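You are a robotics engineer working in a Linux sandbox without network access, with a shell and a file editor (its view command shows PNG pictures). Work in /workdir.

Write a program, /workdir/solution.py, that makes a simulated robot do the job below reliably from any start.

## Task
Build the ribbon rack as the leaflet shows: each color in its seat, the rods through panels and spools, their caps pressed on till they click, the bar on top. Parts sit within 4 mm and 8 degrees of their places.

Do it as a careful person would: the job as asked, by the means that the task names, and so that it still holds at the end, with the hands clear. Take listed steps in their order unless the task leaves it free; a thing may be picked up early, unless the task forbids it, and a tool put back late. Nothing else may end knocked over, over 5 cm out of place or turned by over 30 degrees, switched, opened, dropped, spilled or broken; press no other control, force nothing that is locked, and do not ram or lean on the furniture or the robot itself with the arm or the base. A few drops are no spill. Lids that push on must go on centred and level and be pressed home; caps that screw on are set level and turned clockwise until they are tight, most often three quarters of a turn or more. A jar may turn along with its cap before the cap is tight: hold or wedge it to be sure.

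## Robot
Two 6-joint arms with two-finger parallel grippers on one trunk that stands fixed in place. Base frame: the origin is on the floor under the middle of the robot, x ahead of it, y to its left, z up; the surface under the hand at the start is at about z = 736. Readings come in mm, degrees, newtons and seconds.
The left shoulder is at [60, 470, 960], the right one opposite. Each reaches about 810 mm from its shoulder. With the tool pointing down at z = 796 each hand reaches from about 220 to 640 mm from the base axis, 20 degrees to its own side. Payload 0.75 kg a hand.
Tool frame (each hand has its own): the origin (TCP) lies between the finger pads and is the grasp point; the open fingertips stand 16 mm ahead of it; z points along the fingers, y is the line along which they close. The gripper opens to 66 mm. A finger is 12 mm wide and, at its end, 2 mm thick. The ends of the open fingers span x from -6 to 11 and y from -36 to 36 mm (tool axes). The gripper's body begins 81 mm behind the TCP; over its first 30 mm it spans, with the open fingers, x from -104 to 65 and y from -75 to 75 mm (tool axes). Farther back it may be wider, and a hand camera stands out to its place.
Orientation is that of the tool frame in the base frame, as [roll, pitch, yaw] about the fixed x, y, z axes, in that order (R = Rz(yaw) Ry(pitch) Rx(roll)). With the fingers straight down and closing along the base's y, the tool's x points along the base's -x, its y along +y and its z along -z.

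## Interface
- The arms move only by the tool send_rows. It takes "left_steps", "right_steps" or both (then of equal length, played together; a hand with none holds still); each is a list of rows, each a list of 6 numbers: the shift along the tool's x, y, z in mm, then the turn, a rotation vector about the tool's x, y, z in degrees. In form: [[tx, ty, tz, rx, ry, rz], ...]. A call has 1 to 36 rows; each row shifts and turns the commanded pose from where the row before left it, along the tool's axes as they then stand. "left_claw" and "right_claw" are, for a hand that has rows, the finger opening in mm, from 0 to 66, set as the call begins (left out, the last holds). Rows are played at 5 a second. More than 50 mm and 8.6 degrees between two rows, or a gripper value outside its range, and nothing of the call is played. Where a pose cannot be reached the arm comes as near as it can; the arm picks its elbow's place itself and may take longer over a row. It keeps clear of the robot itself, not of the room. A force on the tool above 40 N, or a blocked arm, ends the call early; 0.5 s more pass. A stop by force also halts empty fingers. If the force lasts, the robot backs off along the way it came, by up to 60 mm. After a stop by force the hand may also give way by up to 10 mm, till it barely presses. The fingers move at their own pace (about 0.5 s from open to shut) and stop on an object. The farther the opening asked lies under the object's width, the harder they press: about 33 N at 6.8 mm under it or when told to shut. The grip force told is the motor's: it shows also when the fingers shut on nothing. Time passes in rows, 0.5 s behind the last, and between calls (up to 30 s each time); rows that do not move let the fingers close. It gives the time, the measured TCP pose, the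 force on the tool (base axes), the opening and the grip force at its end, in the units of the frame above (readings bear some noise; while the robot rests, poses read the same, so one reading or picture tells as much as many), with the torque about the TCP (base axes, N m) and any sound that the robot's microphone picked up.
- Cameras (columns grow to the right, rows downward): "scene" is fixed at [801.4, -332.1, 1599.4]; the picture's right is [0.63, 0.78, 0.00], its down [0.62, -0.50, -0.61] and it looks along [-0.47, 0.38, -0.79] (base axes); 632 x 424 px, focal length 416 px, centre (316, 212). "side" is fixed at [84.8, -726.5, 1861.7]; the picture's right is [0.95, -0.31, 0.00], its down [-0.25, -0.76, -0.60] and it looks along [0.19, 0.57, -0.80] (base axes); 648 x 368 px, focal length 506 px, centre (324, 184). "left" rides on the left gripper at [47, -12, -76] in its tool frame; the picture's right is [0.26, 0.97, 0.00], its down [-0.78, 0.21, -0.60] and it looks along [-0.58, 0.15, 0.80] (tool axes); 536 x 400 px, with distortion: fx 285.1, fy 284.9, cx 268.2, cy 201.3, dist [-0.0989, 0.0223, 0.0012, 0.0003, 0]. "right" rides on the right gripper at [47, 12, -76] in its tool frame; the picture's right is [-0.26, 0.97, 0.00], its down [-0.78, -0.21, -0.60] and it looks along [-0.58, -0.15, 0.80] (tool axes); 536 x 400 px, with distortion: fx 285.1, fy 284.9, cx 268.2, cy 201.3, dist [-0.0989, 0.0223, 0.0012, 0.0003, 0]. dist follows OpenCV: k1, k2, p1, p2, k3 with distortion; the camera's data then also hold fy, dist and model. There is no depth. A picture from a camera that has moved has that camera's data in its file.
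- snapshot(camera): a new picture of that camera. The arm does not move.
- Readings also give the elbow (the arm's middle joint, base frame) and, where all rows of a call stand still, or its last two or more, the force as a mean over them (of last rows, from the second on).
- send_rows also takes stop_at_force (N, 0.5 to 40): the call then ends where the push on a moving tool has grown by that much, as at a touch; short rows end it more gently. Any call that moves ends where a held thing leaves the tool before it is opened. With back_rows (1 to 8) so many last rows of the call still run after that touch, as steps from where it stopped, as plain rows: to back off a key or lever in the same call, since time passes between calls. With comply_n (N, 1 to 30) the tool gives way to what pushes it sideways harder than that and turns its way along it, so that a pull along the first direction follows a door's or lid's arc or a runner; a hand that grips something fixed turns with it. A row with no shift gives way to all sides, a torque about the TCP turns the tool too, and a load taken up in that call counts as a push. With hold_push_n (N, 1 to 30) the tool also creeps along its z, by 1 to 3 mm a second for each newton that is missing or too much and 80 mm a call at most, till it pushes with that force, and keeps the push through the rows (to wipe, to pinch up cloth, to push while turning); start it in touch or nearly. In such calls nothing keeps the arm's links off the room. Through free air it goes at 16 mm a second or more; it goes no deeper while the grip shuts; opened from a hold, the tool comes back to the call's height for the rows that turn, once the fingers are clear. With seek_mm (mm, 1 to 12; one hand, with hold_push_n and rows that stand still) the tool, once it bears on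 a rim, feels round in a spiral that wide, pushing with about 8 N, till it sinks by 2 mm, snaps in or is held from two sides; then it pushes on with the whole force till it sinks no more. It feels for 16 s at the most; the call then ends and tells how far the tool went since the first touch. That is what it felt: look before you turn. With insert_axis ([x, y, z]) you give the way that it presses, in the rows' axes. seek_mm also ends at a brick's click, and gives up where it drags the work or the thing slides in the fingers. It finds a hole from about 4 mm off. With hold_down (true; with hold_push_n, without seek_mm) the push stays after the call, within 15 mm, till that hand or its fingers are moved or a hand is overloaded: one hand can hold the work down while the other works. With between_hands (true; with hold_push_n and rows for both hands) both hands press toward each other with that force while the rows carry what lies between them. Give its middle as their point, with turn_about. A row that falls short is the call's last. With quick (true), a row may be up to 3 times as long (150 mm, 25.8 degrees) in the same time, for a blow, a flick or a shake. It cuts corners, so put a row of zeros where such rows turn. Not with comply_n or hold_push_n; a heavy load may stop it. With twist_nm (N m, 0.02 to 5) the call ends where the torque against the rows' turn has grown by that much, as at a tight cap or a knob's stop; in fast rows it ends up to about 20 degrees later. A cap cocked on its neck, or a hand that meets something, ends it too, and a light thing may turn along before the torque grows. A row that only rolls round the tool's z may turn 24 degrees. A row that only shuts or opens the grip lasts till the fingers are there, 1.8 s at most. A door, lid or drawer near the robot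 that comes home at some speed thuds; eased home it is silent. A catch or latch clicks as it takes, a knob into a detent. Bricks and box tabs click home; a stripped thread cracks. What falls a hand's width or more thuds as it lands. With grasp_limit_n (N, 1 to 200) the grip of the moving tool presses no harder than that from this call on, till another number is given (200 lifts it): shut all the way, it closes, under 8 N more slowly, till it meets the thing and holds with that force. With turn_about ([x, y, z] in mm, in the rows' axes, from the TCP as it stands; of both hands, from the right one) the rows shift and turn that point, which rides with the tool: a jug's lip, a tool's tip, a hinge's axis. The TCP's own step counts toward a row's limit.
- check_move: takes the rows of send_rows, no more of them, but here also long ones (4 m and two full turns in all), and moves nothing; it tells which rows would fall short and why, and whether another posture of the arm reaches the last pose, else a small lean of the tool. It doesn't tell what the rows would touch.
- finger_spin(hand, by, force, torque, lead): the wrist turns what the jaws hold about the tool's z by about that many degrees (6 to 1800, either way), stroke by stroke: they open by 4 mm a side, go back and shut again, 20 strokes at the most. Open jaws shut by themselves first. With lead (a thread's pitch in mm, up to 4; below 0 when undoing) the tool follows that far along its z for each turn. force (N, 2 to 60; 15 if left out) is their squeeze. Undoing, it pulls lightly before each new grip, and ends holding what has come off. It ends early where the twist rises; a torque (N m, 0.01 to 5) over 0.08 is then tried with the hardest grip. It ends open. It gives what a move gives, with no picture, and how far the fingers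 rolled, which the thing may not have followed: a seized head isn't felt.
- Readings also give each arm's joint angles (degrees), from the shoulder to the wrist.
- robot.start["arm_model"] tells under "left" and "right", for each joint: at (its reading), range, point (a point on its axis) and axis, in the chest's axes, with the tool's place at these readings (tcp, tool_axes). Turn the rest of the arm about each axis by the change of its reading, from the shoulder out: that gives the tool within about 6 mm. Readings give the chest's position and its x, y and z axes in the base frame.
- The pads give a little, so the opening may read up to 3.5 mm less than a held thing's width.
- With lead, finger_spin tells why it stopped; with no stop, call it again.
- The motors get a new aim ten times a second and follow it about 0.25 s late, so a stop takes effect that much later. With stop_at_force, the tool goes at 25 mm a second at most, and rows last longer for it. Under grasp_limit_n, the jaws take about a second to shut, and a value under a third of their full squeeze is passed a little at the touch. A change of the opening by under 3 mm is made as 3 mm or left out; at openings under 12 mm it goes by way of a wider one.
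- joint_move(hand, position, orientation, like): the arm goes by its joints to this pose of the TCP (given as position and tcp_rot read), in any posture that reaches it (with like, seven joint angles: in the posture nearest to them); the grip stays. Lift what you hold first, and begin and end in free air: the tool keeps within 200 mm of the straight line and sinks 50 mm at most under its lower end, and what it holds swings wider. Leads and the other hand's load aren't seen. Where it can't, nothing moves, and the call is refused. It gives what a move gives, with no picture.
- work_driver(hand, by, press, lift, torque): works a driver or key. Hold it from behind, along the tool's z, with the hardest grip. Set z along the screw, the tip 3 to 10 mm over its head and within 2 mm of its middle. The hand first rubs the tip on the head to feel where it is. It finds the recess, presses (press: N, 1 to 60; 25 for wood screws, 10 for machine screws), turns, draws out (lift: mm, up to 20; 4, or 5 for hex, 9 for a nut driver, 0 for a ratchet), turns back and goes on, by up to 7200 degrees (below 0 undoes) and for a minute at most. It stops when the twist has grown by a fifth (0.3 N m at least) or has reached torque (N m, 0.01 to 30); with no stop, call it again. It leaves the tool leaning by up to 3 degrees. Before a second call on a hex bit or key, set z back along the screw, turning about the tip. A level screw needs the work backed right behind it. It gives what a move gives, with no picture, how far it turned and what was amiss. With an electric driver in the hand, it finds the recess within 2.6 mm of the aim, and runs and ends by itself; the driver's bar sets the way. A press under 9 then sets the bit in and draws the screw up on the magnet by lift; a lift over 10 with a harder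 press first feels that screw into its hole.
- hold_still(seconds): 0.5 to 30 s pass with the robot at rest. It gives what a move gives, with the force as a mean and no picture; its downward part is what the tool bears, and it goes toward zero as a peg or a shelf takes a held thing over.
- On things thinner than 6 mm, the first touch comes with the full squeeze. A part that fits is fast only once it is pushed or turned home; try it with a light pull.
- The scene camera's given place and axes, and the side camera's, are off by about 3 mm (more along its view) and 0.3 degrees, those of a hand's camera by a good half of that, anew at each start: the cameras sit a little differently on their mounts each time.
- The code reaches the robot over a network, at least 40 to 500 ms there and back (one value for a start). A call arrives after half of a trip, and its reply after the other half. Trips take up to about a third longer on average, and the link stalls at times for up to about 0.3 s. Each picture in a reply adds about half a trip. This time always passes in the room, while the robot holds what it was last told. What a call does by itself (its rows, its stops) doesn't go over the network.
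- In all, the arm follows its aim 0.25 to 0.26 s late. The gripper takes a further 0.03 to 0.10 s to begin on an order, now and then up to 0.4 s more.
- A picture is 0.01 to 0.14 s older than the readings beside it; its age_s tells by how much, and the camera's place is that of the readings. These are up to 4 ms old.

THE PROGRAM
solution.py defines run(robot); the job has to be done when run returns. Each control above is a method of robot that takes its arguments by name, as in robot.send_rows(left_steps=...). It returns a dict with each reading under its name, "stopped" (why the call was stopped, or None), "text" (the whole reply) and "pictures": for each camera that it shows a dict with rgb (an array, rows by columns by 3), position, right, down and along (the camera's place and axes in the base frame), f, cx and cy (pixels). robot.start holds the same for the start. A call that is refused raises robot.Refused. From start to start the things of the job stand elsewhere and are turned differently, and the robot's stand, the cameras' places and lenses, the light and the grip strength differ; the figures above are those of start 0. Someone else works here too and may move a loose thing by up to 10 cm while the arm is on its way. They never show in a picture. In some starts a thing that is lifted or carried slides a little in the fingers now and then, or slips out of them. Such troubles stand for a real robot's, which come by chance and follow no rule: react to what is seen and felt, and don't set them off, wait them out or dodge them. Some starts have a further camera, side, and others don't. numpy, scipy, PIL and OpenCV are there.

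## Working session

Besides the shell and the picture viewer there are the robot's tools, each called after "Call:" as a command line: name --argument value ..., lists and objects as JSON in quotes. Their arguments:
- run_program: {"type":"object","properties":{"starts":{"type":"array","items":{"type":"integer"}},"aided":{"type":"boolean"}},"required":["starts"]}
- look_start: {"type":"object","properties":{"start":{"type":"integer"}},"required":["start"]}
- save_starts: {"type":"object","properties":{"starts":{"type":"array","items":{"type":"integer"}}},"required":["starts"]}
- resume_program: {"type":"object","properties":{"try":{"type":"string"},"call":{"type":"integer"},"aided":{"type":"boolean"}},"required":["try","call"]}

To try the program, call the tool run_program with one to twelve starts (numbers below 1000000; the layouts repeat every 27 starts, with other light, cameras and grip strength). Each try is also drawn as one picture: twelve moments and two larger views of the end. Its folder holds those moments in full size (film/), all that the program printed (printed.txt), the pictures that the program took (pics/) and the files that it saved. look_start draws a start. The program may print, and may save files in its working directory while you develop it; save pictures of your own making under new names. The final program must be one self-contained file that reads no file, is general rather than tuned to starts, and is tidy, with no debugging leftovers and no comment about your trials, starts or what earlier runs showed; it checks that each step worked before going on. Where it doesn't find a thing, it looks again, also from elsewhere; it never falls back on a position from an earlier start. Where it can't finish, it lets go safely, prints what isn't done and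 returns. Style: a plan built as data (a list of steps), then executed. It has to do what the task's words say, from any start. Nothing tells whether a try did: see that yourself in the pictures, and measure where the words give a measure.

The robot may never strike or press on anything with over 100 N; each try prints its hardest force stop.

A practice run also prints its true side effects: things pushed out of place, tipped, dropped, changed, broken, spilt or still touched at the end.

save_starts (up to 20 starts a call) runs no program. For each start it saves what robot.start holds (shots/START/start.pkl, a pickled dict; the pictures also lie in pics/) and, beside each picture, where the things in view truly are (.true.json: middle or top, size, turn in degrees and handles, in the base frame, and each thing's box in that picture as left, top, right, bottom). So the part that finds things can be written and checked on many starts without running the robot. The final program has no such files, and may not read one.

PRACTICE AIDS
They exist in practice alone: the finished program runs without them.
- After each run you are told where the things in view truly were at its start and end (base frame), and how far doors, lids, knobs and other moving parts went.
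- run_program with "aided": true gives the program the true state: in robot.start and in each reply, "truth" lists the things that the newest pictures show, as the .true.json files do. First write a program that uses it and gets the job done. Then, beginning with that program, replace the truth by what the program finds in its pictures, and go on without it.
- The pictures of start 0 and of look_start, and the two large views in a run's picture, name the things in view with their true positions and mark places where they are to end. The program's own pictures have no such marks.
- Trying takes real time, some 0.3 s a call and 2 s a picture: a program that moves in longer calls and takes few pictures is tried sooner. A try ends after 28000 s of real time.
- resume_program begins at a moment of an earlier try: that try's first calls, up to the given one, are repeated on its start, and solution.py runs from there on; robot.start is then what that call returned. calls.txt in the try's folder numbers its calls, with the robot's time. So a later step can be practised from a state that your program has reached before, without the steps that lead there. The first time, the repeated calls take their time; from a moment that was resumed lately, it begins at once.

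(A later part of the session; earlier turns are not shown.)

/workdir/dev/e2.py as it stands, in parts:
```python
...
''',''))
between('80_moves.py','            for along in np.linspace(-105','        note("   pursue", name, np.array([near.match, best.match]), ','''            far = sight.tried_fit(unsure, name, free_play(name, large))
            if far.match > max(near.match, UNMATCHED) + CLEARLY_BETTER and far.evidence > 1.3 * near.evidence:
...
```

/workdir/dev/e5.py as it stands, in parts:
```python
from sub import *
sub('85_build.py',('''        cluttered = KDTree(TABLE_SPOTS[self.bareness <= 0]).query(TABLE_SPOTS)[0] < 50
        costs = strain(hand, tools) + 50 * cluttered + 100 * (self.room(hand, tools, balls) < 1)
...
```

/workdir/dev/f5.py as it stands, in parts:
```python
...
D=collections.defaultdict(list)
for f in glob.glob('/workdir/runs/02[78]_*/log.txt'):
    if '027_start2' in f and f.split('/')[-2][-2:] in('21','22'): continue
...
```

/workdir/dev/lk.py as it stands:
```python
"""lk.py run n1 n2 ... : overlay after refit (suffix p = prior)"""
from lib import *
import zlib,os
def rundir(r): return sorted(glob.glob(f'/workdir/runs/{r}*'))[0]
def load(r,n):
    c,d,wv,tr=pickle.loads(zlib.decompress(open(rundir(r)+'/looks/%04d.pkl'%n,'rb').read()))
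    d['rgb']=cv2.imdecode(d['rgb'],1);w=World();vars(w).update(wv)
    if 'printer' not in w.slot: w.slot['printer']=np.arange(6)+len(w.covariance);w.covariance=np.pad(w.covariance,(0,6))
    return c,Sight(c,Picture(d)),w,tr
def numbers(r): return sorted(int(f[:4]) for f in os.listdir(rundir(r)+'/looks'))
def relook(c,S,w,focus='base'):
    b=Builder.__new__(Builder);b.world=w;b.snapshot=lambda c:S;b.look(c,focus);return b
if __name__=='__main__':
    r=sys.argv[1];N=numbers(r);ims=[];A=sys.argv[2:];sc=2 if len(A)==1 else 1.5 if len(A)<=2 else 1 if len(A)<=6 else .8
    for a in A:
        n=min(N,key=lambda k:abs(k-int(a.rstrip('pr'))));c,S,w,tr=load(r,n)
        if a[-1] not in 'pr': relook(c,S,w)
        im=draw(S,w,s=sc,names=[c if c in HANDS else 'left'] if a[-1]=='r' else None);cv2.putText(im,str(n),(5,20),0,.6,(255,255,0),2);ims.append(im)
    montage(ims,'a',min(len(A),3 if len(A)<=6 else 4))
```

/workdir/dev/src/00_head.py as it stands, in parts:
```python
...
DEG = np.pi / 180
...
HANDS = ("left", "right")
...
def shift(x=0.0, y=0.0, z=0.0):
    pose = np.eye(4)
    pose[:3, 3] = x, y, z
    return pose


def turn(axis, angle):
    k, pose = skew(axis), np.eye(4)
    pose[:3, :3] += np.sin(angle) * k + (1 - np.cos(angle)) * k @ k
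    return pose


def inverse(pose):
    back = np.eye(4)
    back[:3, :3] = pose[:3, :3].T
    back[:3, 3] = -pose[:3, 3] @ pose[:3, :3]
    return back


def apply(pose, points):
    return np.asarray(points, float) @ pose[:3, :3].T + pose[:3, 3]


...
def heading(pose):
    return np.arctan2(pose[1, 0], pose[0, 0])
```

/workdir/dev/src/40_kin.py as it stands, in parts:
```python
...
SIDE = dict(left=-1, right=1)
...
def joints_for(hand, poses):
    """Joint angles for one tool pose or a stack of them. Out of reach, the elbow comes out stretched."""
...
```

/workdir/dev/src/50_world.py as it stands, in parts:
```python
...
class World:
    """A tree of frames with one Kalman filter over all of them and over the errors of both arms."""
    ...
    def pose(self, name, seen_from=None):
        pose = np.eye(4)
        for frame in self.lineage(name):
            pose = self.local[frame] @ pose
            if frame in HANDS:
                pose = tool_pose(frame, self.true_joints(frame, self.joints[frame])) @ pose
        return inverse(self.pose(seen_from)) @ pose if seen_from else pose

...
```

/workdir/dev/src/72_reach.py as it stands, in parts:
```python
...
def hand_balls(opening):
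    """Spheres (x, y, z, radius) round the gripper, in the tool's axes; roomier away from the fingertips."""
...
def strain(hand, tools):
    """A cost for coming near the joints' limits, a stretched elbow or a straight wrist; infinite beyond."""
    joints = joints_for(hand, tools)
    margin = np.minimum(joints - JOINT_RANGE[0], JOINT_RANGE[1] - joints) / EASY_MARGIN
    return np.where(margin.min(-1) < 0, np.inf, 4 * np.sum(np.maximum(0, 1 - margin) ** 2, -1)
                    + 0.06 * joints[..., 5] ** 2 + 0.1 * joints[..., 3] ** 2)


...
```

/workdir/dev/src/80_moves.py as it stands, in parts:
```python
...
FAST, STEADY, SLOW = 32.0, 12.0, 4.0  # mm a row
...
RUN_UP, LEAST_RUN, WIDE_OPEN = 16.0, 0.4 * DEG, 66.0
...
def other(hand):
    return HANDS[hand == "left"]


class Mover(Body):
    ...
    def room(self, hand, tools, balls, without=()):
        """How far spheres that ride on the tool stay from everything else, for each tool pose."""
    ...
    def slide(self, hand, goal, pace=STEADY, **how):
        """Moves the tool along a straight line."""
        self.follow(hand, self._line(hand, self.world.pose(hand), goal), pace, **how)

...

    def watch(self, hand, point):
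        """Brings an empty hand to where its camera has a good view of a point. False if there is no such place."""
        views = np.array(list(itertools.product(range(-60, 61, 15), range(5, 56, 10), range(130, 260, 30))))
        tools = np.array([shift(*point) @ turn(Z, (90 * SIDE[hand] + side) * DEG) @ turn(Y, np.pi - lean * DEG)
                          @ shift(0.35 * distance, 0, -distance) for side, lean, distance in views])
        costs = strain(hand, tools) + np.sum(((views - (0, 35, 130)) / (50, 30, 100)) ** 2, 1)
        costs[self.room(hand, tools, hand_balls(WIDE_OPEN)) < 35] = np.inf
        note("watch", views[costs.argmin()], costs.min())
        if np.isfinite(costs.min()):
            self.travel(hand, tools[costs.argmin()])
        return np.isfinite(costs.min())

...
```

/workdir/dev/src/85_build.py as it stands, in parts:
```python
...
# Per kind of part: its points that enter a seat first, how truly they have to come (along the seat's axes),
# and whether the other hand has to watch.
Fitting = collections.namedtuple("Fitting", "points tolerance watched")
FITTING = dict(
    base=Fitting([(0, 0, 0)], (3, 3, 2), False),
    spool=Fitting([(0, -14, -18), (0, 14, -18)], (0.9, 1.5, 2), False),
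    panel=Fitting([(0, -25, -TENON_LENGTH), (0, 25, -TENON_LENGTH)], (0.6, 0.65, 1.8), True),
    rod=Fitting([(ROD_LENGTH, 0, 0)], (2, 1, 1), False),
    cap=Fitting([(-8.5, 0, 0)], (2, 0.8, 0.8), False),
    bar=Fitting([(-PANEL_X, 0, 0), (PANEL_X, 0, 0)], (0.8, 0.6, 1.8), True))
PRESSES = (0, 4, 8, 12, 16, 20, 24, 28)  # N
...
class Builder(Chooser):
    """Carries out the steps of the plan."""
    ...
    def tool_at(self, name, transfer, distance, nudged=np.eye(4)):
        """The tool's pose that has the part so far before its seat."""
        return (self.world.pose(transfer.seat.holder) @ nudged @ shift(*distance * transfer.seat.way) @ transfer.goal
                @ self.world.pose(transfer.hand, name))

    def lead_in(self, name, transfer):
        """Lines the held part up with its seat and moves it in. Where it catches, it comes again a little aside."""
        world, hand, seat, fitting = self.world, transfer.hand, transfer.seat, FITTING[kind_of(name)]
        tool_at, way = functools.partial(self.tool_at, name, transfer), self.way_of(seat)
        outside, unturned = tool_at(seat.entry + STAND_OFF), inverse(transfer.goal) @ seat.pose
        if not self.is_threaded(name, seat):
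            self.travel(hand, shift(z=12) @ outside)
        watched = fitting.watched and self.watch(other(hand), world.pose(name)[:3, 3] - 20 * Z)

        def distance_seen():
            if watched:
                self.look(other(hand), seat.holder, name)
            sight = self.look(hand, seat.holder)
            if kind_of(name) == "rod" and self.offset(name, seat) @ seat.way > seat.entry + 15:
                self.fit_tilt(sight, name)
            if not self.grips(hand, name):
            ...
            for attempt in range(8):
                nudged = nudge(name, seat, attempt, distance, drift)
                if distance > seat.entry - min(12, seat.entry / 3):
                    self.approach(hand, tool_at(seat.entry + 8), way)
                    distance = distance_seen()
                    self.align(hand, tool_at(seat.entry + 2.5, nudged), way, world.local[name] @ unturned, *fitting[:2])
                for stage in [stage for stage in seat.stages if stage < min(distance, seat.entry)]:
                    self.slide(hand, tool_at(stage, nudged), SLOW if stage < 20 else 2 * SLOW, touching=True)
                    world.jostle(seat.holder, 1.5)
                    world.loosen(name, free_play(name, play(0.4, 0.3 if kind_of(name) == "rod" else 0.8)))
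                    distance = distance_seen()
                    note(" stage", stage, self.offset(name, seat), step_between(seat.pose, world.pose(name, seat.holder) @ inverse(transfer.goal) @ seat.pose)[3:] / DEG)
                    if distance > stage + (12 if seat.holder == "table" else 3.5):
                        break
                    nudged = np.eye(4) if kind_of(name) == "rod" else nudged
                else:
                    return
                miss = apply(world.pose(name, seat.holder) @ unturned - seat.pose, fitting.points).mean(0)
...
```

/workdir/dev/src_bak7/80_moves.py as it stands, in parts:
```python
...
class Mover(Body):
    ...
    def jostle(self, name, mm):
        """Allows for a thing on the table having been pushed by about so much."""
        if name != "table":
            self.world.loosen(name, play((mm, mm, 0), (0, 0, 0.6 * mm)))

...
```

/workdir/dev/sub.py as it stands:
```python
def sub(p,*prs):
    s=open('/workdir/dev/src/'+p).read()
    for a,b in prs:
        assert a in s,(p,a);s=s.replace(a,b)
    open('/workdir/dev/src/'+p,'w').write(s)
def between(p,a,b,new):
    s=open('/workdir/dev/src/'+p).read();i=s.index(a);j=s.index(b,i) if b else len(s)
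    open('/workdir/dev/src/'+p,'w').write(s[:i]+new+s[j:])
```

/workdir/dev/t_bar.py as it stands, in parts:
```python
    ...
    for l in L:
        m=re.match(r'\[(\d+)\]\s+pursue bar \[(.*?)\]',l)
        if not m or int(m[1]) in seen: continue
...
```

View /workdir/v/a.png

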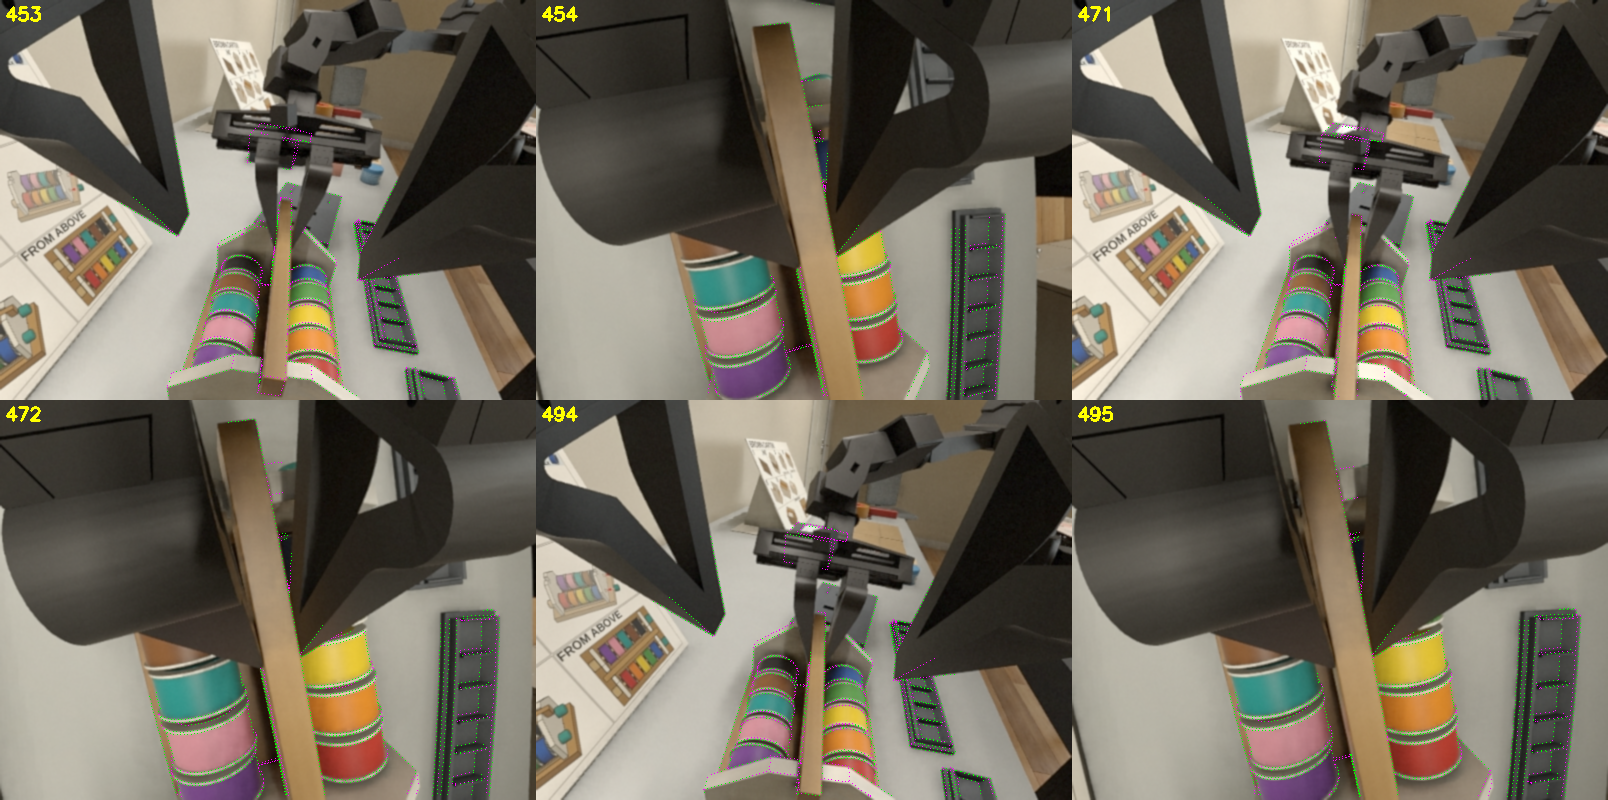

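```bash
cd /workdir/dev; export OMP_NUM_THREADS=1 OPENBLAS_NUM_THREADS=1; cat > q7.py <<'E'
from lk import *
first=True
for d in sorted(sum([glob.glob(f'/workdir/runs/{r}*') for r in sys.argv[1:]],[])):
    L=open(d+'/log.txt').read();ns=sorted({int(x) for x in re.findall(r'\[(\d+)\]\s+pursue bar',L)});out=[]
    for n in ns[:18]:
        c,d_,wv,tr=pickle.loads(zlib.decompress(open(d+'/looks/%04d.pkl'%n,'rb').read()));w=World();vars(w).update(wv)
        g=lambda k:[t for t in tr if k in t['name']]
        h=w.parent['bar']
        if h in HANDS and g('bar') and g('base') and c==h:
            if first: print(g('bar')[0]);first=False
            B=shift(*g('base')[0]['centre'])@shift(z=-16)@turn(Z,heading(w.pose('base')));t=apply(inverse(B),g('bar')[0]['centre'])
            e=apply(w.pose('bar','base'),9*Z)-t;out.append('%s(%.0f,%.0f)'%(h[0],e[0],e[2]))
    print(d.split('/')[-1].replace('_start',':'),re.findall(r'choice .* 79.6\] lean (\d+)',L)[:1],' '.join(out[1:]),'caught',L.count('CAUGHT bar'))
E
python q7.py 027 028 031
```

```text
{'name': 'oak tie bar', 'centre': [578.0, 143.0, 790.0], 'size': [188.0, 12.0, 18.0], 'yaw': -77.0, 'tilt': 10, 'foot_top_z': [780.0, 800.0]}
027:14 ['16'] l(-1,-2) l(-0,-2) l(-1,-2) l(-1,-3) caught 0
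027:15 ['16'] l(1,1) l(1,1) l(1,1) l(-0,1) caught 0
027:17 ['16'] l(1,-0) l(0,0) l(1,-1) l(0,-0) caught 0
027:18 ['32'] r(-1,1) r(-1,1) r(-0,-1) r(-0,-1) caught 0
027:2 ['32'] r(1,0) r(0,-1) r(0,-2) r(1,-2) caught 0
027:20 ['16'] r(-0,2) r(1,2) r(-1,1) r(1,0) caught 0
027:21 []  caught 0
027:22 []  caught 0
027:23 ['40'] l(-1,-0) l(1,0) l(0,-0) l(0,0) caught 0
027:25 ['16'] r(1,0) r(-0,-0) r(0,-1) r(1,-0) caught 0
027:26 ['24'] l(1,-0) l(0,-1) l(0,-2) r(-0,-1) r(-0,-0) r(-0,1) caught 0
027:4 ['16'] l(-0,0) l(-0,0) l(0,1) l(0,0) caught 0
028:21 []  caught 0
028:22 ['16'] l(-2,-0) l(-0,0) l(0,-0) l(-1,0) caught 0
028:30 []  caught 0
028:31 ['24'] l(-2,-1) l(-1,1) l(-0,0) l(-1,0) caught 0
028:32 ['24'] l(-2,-1) l(-0,-0) l(-0,-0) l(-1,-0) caught 0
028:33 ['8'] l(-66,-0) l(-65,1) l(-65,1) l(-66,-3) caught 0
028:34 ['8'] l(-3,-1) l(-0,-1) l(-1,-0) l(-1,-1) caught 0
028:35 ['15'] r(-1,3) r(0,4) r(0,5) r(-0,6) r(-0,6) r(0,7) r(-1,6) caught 8
028:36 ['8'] r(1,0) r(0,1) r(-1,0) r(-2,-0) l(-1,3) l(0,0) caught 1
028:37 ['32'] l(-1,0) l(-1,-0) l(1,1) l(0,0) caught 0
028:38 ['24'] l(-0,0) l(1,1) l(1,0) l(0,0) caught 0
028:42 ['0'] l(-0,-0) l(0,1) l(1,-0) l(0,1) caught 0
031:29 ['32'] r(1,0) r(1,-0) r(1,-0) r(2,-2) r(1,-2) r(0,-1) caught 2
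031:39 ['24'] r(1,-0) r(-1,-0) r(-1,-0) r(-0,0) caught 0
031:40 ['32'] l(-1,-0) l(-1,-0) l(-1,-0) l(-0,-0) caught 0
031:41 ['16'] l(-3,-1) l(-1,-0) l(-1,-0) l(-1,-1) caught 0
031:43 []  caught 0
031:44 ['16'] l(1,-2) l(1,-1) l(2,-2) l(0,-2) l(-0,-1) caught 1
031:45 ['40'] r(-1,3) r(-2,8) r(0,-4) r(-1,3) r(-1,3) r(-1,4) r(-1,5) caught 8
031:46 ['24'] r(-3,-0) r(-2,-0) r(-2,-0) l(-4,-0) l(-3,-3) l(-1,-1) caught 0
031:47 ['16'] r(0,-0) r(-1,0) r(-0,-1) r(0,-0) caught 0
031:48 ['16'] l(-1,-0) l(-0,-1) l(0,-1) l(-1,-1) caught 0
031:49 ['16'] l(-2,0) l(1,-0) l(-0,-1) l(-0,-1) caught 0
031:84 ['8'] l(-1,-2) l(1,0) l(1,-0) l(1,-1) l(-2,-1) l(-1,-1) caught 0
```

```bash
cd /workdir/dev; export OMP_NUM_THREADS=1 OPENBLAS_NUM_THREADS=1; cat > e6.py <<'E'
from sub import *
between('80_moves.py','    def watch(self','        costs[self.room(hand, tools, hand_balls(WIDE_OPEN)) < 35]','''    def watch(self, hand, point, best_view):
        """Brings an empty hand to where its camera has a good view of a point. False if there is no such place.

        A view is given by its turn from the hand's own side toward the robot's, its lean and its distance.
        """
        views = np.array(list(itertools.product(range(-60, 91, 15), range(5, 66, 10), range(130, 260, 30))))
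        tools = np.array([shift(*point) @ turn(Z, (90 - side) * SIDE[hand] * DEG) @ turn(Y, np.pi - lean * DEG)
                          @ shift(0.35 * distance, 0, -distance) for side, lean, distance in views])
        costs = strain(hand, tools) + np.sum(((views - best_view) / (50, 30, 100)) ** 2, 1)
''')
sub('85_build.py',
('''# and whether the other hand has to watch.
Fitting = collections.namedtuple("Fitting", "points tolerance watched")''','''# and the view from which the other hand has to watch, if any.
Fitting = collections.namedtuple("Fitting", "points tolerance view", defaults=[None])'''),
(', False),','),'),
('(0.6, 0.65, 1.8), True)','(0.6, 0.65, 1.8), (0, 35, 130))'),('(0.8, 0.6, 1.8), True)','(0.8, 0.6, 1.8), (80, 30, 130))'),
('watched = fitting.watched and self.watch(other(hand), world.pose(name)[:3, 3] - 20 * Z)','watched = fitting.view and self.watch(other(hand), world.pose(name)[:3, 3] - 20 * Z, fitting.view)'),
('''                    world.jostle(seat.holder, 1.5)
''','''                    if name == "bar" and attempt > 1 and stage < 0:  # rubbed to and fro, its notches find the panels
                        for along in (3, -3, 0):
                            self.slide(hand, tool_at(stage, shift(along)), SLOW, touching=True)
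                    world.jostle(seat.holder, 1.5)
'''))
E
PYTHONPATH=. python e6.py; cat > q8.py <<'E'
from lk import *
import lib
o=[];lib.note=lambda *a:o.append(a)
for d in sorted(sum([glob.glob(f'/workdir/runs/{r}*') for r in sys.argv[1:]],[])):
    L=open(d+'/log.txt').read()
    if 'STEP 17' not in L: continue
    L=L[L.index('STEP 17'):]
    for m in re.finditer(r'\[(\d+)\] watch (.*)',L):
        c,d_,wv,tr=pickle.loads(zlib.decompress(open(d+'/looks/%04d.pkl'%(int(m[1])+2),'rb').read()));w=World();vars(w).update(wv)
        b=Builder.__new__(Builder);b.world=w;b.travel=lambda h,g:o.append((g[:3,3].round(),(joints_for(h,g)/DEG).round()));o.clear()
        b.watch(c,w.pose('bar')[:3,3]-20*Z,FITTING['bar'].view);print(d[-11:],c,o[0][1],round(o[0][2],1),*o[1])
E
python q8.py 031 028_start35
```

```text
028_start35 left [ 45  15 220] 1.6 [259.  77. 966.] [66.  9. 98. -6. 59. 23.]
031_start29 left [ 75  35 130] 0.1 [411.  12. 950.] [ 61.  30.  75. -31.  53.  60.]
031_start39 left [ 60  35 160] 0.3 [350.  57. 967.] [ 62.  13.  98. -27.  41.  48.]
031_start40 right [ 75  35 190] 0.5 [305.   2. 976.] [ 73.  23.  81. -34.  60.  71.]
031_start41 right [ 75  35 190] 0.5 [296.  74. 973.] [ 76.  38.  57. -32.  70.  68.]
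031_start44 right [ 75  45 130] 0.5 [340.  54. 930.] [ 74.  36.  73. -48.  55.  82.]
031_start45 left [ 75  35 130] 0.2 [351. 122. 953.] [ 60.   7. 109. -36.  44.  68.]
031_start46 left [ 75  25 250] 1.6 [121. -72. 978.] [ 92.  35.  57. -25.  83.  79.]
031_start46 right [ 75  35 190] 0.5 [366. -16. 984.] [ 65.  23.  79. -31.  58.  63.]
031_start47 left [ 75  35 190] 0.5 [267.  75. 982.] [ 75.   7. 103. -37.  56.  77.]
031_start48 right [ 75  35 190] 0.5 [348.  25. 975.] [ 69.  30.  70. -32.  62.  65.]
031_start49 right [ 75  35 190] 0.5 [281.  39. 986.] [ 77.  28.  70. -33.  67.  72.]
031_start84 right [ 45  45 190] 1.2 [320.  74. 939.] [ 70.  28.  84. -36.  30.  51.]
```

```bash
cd /workdir/dev; ls; wc -l src/*; cat mk.sh; cat e6.py
```

```text
a5.py
a6.py
armfit.py
ba.py
ba_state.pkl
cams82.pkl
dims.json
e1.py
e2.py
e3.py
e4.py
e5.py
e6.py
e7.py
e8.py
e9.py
edges.py
f1.py
f2.py
f3.py
f4.py
f5.py
fing.json
fing.py
kin.py
kp.py
kp2.py
lib.py
lk.py
meas0.py
mk.sh
mkck.py
o1.txt
o2.py
o2.txt
o3.py
o4.py
o5.py
o6.py
old_choose_handover.py
old_reach_handover.py
old_skills.py
ortho.py
pm.py
q1.py
q2.py
q2b.py
q3.py
q4.py
q5.py
q6.py
q7.py
q8.py
src
src_bak3
src_bak4
src_bak5
src_bak6
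src_bak7
src_bak8
sub.py
t_aw.py
t_bar.py
t_bare.py
t_cal.py
t_cap.py
t_col.py
t_colour.py
t_dim.py
t_entry.py
t_find.py
t_find2.py
t_fit.py
t_handy.py
t_held.py
t_hp.py
t_hp2.py
t_hp3.py
t_judge.py
t_lo.py
t_mask.py
t_p2.py
t_plan.py
t_rod.py
t_s4.py
t_sc.py
t_search.py
t_side.py
t_slide.py
t_sq.py
t_top.py
t_v.py
t_v2.py
util.py
wrap.py
x1.py
x2.py
x3.py
x4.py
x5.py
x6.py
x_common.py
zm.py
    91 src/00_head.py
    75 src/10_solids.py
   132 src/20_kit.py
   183 src/30_picture.py
    55 src/40_kin.py
   173 src/50_world.py
   252 src/60_sight.py
    84 src/70_drive.py
    86 src/72_reach.py
    89 src/75_body.py
   200 src/80_moves.py
   161 src/82_choose.py
   331 src/85_build.py
    45 src/90_plan.py
  1957 total
#!/bin/bash
# mk.sh LAST [RESUME] [SKIP]
cd /workdir/dev; (cat src/*.py wrap.py; echo "LAST=${1:-99}; RESUME='${2:+/workdir/runs/$2}'; SKIP=[${3}]; DROPS={${4}}; GO_ON=bool(DROPS); ATTEMPTS=4 if GO_ON else ATTEMPTS") > ../solution.py; python -m py_compile ../solution.py
[ -n "$2" ] && python -c "import pickle;print('call',pickle.load(open('/workdir/runs/$2','rb'))[1])"; true
from sub import *
between('80_moves.py','    def watch(self','        costs[self.room(hand, tools, hand_balls(WIDE_OPEN)) < 35]','''    def watch(self, hand, point, best_view):
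        """Brings an empty hand to where its camera has a good view of a point. False if there is no such place.

        A view is given by its turn from the hand's own side toward the robot's, its lean and its distance.
        """
        views = np.array(list(itertools.product(range(-60, 91, 15), range(5, 66, 10), range(130, 260, 30))))
        tools = np.array([shift(*point) @ turn(Z, (90 - side) * SIDE[hand] * DEG) @ turn(Y, np.pi - lean * DEG)
                          @ shift(0.35 * distance, 0, -distance) for side, lean, distance in views])
        costs = strain(hand, tools) + np.sum(((views - best_view) / (50, 30, 100)) ** 2, 1)
''')
sub('85_build.py',
('''# and whether the other hand has to watch.
Fitting = collections.namedtuple("Fitting", "points tolerance watched")''','''# and the view from which the other hand has to watch, if any.
Fitting = collections.namedtuple("Fitting", "points tolerance view", defaults=[None])'''),
(', False),','),'),
('(0.6, 0.65, 1.8), True)','(0.6, 0.65, 1.8), (0, 35, 130))'),('(0.8, 0.6, 1.8), True)','(0.8, 0.6, 1.8), (80, 30, 130))'),
('watched = fitting.watched and self.watch(other(hand), world.pose(name)[:3, 3] - 20 * Z)','watched = fitting.view and self.watch(other(hand), world.pose(name)[:3, 3] - 20 * Z, fitting.view)'),
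('''                    world.jostle(seat.holder, 1.5)
''','''                    if name == "bar" and attempt > 1 and stage < 0:  # rubbed to and fro, its notches find the panels
                        for along in (3, -3, 0):
                            self.slide(hand, tool_at(stage, shift(along)), SLOW, touching=True)
                    world.jostle(seat.holder, 1.5)
'''))
```

```bash
cd /workdir/dev; cat src/80_moves.py
```

```text
# ---------------------------------------------------------------------------------------------------
# Moving and looking

FAST, STEADY, SLOW = 32.0, 12.0, 4.0  # mm a row
HOVER, LIFT, STAND_OFF = 60.0, 45.0, 30.0  # before a part that is taken, over its holder, before its seat
RUN_UP, LEAST_RUN, WIDE_OPEN = 16.0, 0.4 * DEG, 66.0
WELL_MATCHED, EVIDENT, HALF_MATCHED, UNMATCHED, CLEARLY_BETTER = 0.75, 0.55, 0.48, 0.22, 0.18
SLIDE, FAR_SLIDE = play((4, 0.5, 4), (3, 8, 3)), play((11, 0.3, 11), (1, 13, 1))  # between the fingers
LOOKOUTS = [(280, 200, 20, -12), (280, 280, -40, -12), (280, 360, 0, -12), (300, 450, 50, -5), (340, 200, -30, 0),
            (400, 330, -35, 0), (330, 560, 30, -12), (440, 380, -15, -10)]  # x, y outward, turn outward, lean
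PARKING = (300, 440, 0, 0)
SEARCH_ORDER = ["stand", "second tray", "base", "cradle", "first tray", "bar",
                *(part for parts in PACKING.values() for part in parts)]
CONVINCING = collections.defaultdict(lambda: 0.35, stand=0.5, base=0.55, cradle=0.5, bar=0.42)
RESTING = collections.defaultdict(
    lambda: [np.eye(4)],
    spool=[shift(z=23), shift(z=11.1) @ turn(Y, 90 * DEG)],
    cap=[shift(z=11), shift(z=8.5) @ turn(Y, 90 * DEG), shift(z=8.5) @ turn(Y, -90 * DEG)],
    rod=[shift(z=11) @ turn(Y, 2.4 * DEG)],
    panel=[shift(z=TENON_LENGTH), shift(z=5) @ turn(Y, 90 * DEG)])


def lookout(hand, x, y, yaw, lean):
    return shift(x, -SIDE[hand] * y, 1060) @ turn(Z, -SIDE[hand] * yaw * DEG) @ turn(Y, np.pi - lean * DEG)


def other(hand):
    return HANDS[hand == "left"]


class Mover(Body):
    """Brings hands, and what they hold, to where they are wanted, by sight."""

    def room(self, hand, tools, balls, without=()):
        """How far spheres that ride on the tool stay from everything else, for each tool pose."""
        world = self.world
        obstacles = [(SHAPES[name], world.pose(name)) for name in world.things()
                     if not {hand, *without} & set(world.lineage(name))] + [(PLATFORM, np.eye(4))]
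        if other(hand) not in without:
            obstacles += [(HAND_BULK, world.pose(other(hand))),
                          (FOREARM_BULK, link_frames(other(hand), world.joints[other(hand)])[0][2])]
        return clearance(tools, balls, obstacles, world.pose("table")[2, 3])

    def _line(self, hand, start, goal):
        step = step_between(start, goal)
        count = 1 + int(np.linalg.norm(step[:3]) / 10)
        return [np.clip(self.world.readings_for(hand, start @ from_step(step * share)),
                        JOINT_RANGE[0] - 4 * DEG, JOINT_RANGE[1] + 4 * DEG) for share in np.arange(1, count + 1) / count]

    def slide(self, hand, goal, pace=STEADY, **how):
        """Moves the tool along a straight line."""
        self.follow(hand, self._line(hand, self.world.pose(hand), goal), pace, **how)

    def travel(self, hand, goal):
        """Swings the tool to a pose in free air, as high as it takes to pass over everything. Empty fingers open."""
        world, start = self.world, self.world.pose(hand)
        load = world.things(hand)
        balls = np.vstack([hand_balls(world.opening[hand] if load else WIDE_OPEN)]
                          + [part_balls(SHAPES[name], world.pose(name, hand)) for name in load])
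        routes = []
        for height in world.pose("table")[2, 3] + np.arange(80 if load else 130, 330, 25):
            up, over = (shift(z=max(0, height - pose[2, 3])) @ pose for pose in (start, goal))
            rise, fall = self._line(hand, start, up), self._line(hand, over, over) + self._line(hand, over, goal)
            swing = list(np.linspace(rise[-1], fall[0], 24))
            tools = np.array([tool_pose(hand, world.true_joints(hand, joints)) for joints in swing])
            routes.append((self.room(hand, tools, balls).min(), rise + swing + fall))
            if routes[-1][0] > 22:
                break
        self.regain_track(hand)
        for name in load:
            world.loosen(name, free_play(name, play(1, 1.5)))
        self.follow(hand, max(routes, key=lambda route: route[0])[1], FAST, None if load else WIDE_OPEN)

    def park(self, hand):
        if gap_between(self.world.pose(hand), lookout(hand, *PARKING))[0] > 50:
            self.travel(hand, lookout(hand, *PARKING))

    def approach(self, hand, goal, way, **how):
        """Comes to a tool pose from one side, by a run-up in which every joint turns and so takes up its friction."""
        end = self.world.readings_for(hand, goal)
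        run = end - self.world.readings_for(hand, shift(*RUN_UP * way) @ goal)
        run = np.where(run < -LEAST_RUN / 5, -1, 1) * np.maximum(np.abs(run), LEAST_RUN)
        self.follow(hand, [end - run, end], STEADY, **how)

    def align(self, hand, goal, way, frame, points, tolerance):
        """Approaches a tool pose till some points, given in a frame that rides on the tool, are where it wants them."""
        blocked = 0
        for attempt in range(6):
            self.approach(hand, goal, way)
            miss = apply(inverse(goal @ frame) @ self.world.pose(hand) @ frame, points) - points
            note("  align", np.abs(miss).max(0), miss.mean(0))
            if np.all(np.abs(miss) < np.multiply(tolerance, 1 + attempt / 5)):
                return
            blocked += np.abs(miss).max() > 4.5
            if blocked == 3:
                raise Trouble(f"something is in the {hand} hand's way")

    def insist(self, sight, name, small, large):
        """Fits a thing, allowing for a small motion or else for a large one. If neither will do, it is lost."""
        best = near = sight.tried_fit(self.world, name, free_play(name, small))
        if near.match < WELL_MATCHED and near.in_view > 0.1:
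            unsure = self.world.copy()
            if name in PACKING:
                unsure.waver()
            far = sight.tried_fit(unsure, name, free_play(name, large))
            if far.match > max(near.match, UNMATCHED) + CLEARLY_BETTER and far.evidence > 1.3 * near.evidence:
                best = far
        note("   pursue", name, np.array([near.match, best.match]), best.in_view, step_between(self.world.pose(name, sight.frame), best.world.pose(name, sight.frame)) / play(1, 1))
        misleading = name == "bar" and near.match < HALF_MATCHED  # its long edges match anywhere along them
        if best.match > UNMATCHED and not misleading:
            self.world.become(best.world)
        elif best.in_view > 0.2:
            self.world.forget(name)
            raise Trouble(f"the {name} is not where it was")

    def fit_evident(self, sight, names):
        """Fits those of the things that stand on the table and that the picture shows beyond doubt."""
        for name in names:
            if self.world.parent[name] == "table":
                fit = sight.tried_fit(self.world, name, play(0, 0))
                if fit.match > EVIDENT and fit.in_view > min(0.7, self.world.doubt(name, sight.frame) / 30):
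                    self.world.become(fit.world)

    def fit_held(self, sight, name):
        """Fits a held part. The worse it matches, the farther it is sought along the fingers' faces."""
        pads = self.world.pose(self.world.parent[name], name) @ shift(z=10)
        best = near = sight.tried_fit(self.world, name, play(0.15, 0.2), pads)
        for number, spread in enumerate([SLIDE, FAR_SLIDE] + [SLIDE] * 20):
            if best.match > (WELL_MATCHED if number < 2 else UNMATCHED + CLEARLY_BETTER) or near.in_view < 0.1:
                break
            far = sight.tried_fit(self.world, name, spread, pads, sight.random.normal(0, FAR_SLIDE) * (number >= 2))
            if far.match > max(best.match, max(near.match, UNMATCHED) + CLEARLY_BETTER):
                best = far
        note("   pursue", name, np.array([near.match, best.match, number]), best.in_view, step_between(self.world.pose(name, sight.frame), best.world.pose(name, sight.frame)) / play(1, 1))
        if best.match > UNMATCHED:
            self.world.become(best.world)

    def fit_tilt(self, sight, name):
        """Fits a held part anew, from many tilts about the line along which the fingers close."""
        pads, angles = self.world.pose(self.world.parent[name], name) @ shift(z=10), np.linspace(-12, 12, 21)
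        fits = [sight.tried_fit(self.world, name, play(0.7, 0.7), pads, play(0, angle * Y)) for angle in angles]
        best = np.argmax([fit.match for fit in fits] - 0.004 * np.abs(angles))
        note("   tilt", np.array([fit.match for fit in fits]), step_between(self.world.local[name], fits[best].world.local[name]) / play(1, 1))
        self.world.become(fits[best].world)

    def look(self, hand, *focus):
        """Corrects the world by a hand's picture: first what the hand holds, then the focus, then the rest."""
        sight, world = self.snapshot(hand), self.world
        main = dict.fromkeys(world.lineage(name)[-2] for name in (*world.things(hand), *focus) if name != "table")
        for name in main:
            if world.parent[name] in HANDS:
                self.fit_held(sight, name)
            else:
                self.insist(sight, name, play(0, 0), play((8, 8, 0), (0, 0, 5)) if name in PACKING else play(8, 15))
        self.fit_evident(sight, [name for name in world.things() if name not in main])
        return sight

    def watch(self, hand, point, best_view):
        """Brings an empty hand to where its camera has a good view of a point. False if there is no such place.

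        A view is given by its turn from the hand's own side toward the robot's, its lean and its distance.
        """
        views = np.array(list(itertools.product(range(-60, 91, 15), range(5, 66, 10), range(130, 260, 30))))
        tools = np.array([shift(*point) @ turn(Z, (90 - side) * SIDE[hand] * DEG) @ turn(Y, np.pi - lean * DEG)
                          @ shift(0.35 * distance, 0, -distance) for side, lean, distance in views])
        costs = strain(hand, tools) + np.sum(((views - best_view) / (50, 30, 100)) ** 2, 1)
        costs[self.room(hand, tools, hand_balls(WIDE_OPEN)) < 35] = np.inf
        note("watch", views[costs.argmin()], costs.min())
        if np.isfinite(costs.min()):
            self.travel(hand, tools[costs.argmin()])
        return np.isfinite(costs.min())

    def search(self, names, if_seen=()):
        """Finds things on the table, looking from one lookout after the other."""
        world = self.world
        for number, place in enumerate(LOOKOUTS):
            for hand in HANDS:
                self.travel(hand, lookout(hand, *place))
            sights = [self.snapshot(camera) for camera in reversed(self.cameras)]
            for sight in sights:
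                self.fit_evident(sight, world.things())
            for name in (name for name in (*names, *if_seen) if not world.lineage(name)):
                homes = [(holder, parts[name]) for holder, parts in PACKING.items() if name in parts]
                homes += [("base", SEATS[name].pose)] if name in SEATS and name in world.local else []
                guesses = [(sight.judge(guess, name), guess, sight) for sight in sights
                           for guess in sight.guesses(world, name, RESTING[kind_of(name)], homes)]
                quality, guess, source = max(guesses, key=lambda guess: guess[0], default=(0, None, None))
                note("search", name, number, np.round(sorted(g[0] for g in guesses)[::-1][:6], 2), source and source.frame)
                if quality > CONVINCING[kind_of(name)] * min(1, 1.2 - number / 12):
                    world.become(guess)
                    self.bareness[spots_under(name, world.pose(name, "table")) & (name in PACKING)] = np.inf
                    for sight in sights:
                        if sight is not source:
                            self.fit_evident(sight, [name])
            self.bareness += sum(sight.bareness(world) for sight in sights[-len(HANDS):])
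            if all(world.lineage(name) for name in names) and (number >= 2 or not if_seen):
                return
        raise Trouble("cannot find the " + ", ".join(name for name in names if not world.lineage(name)))
```

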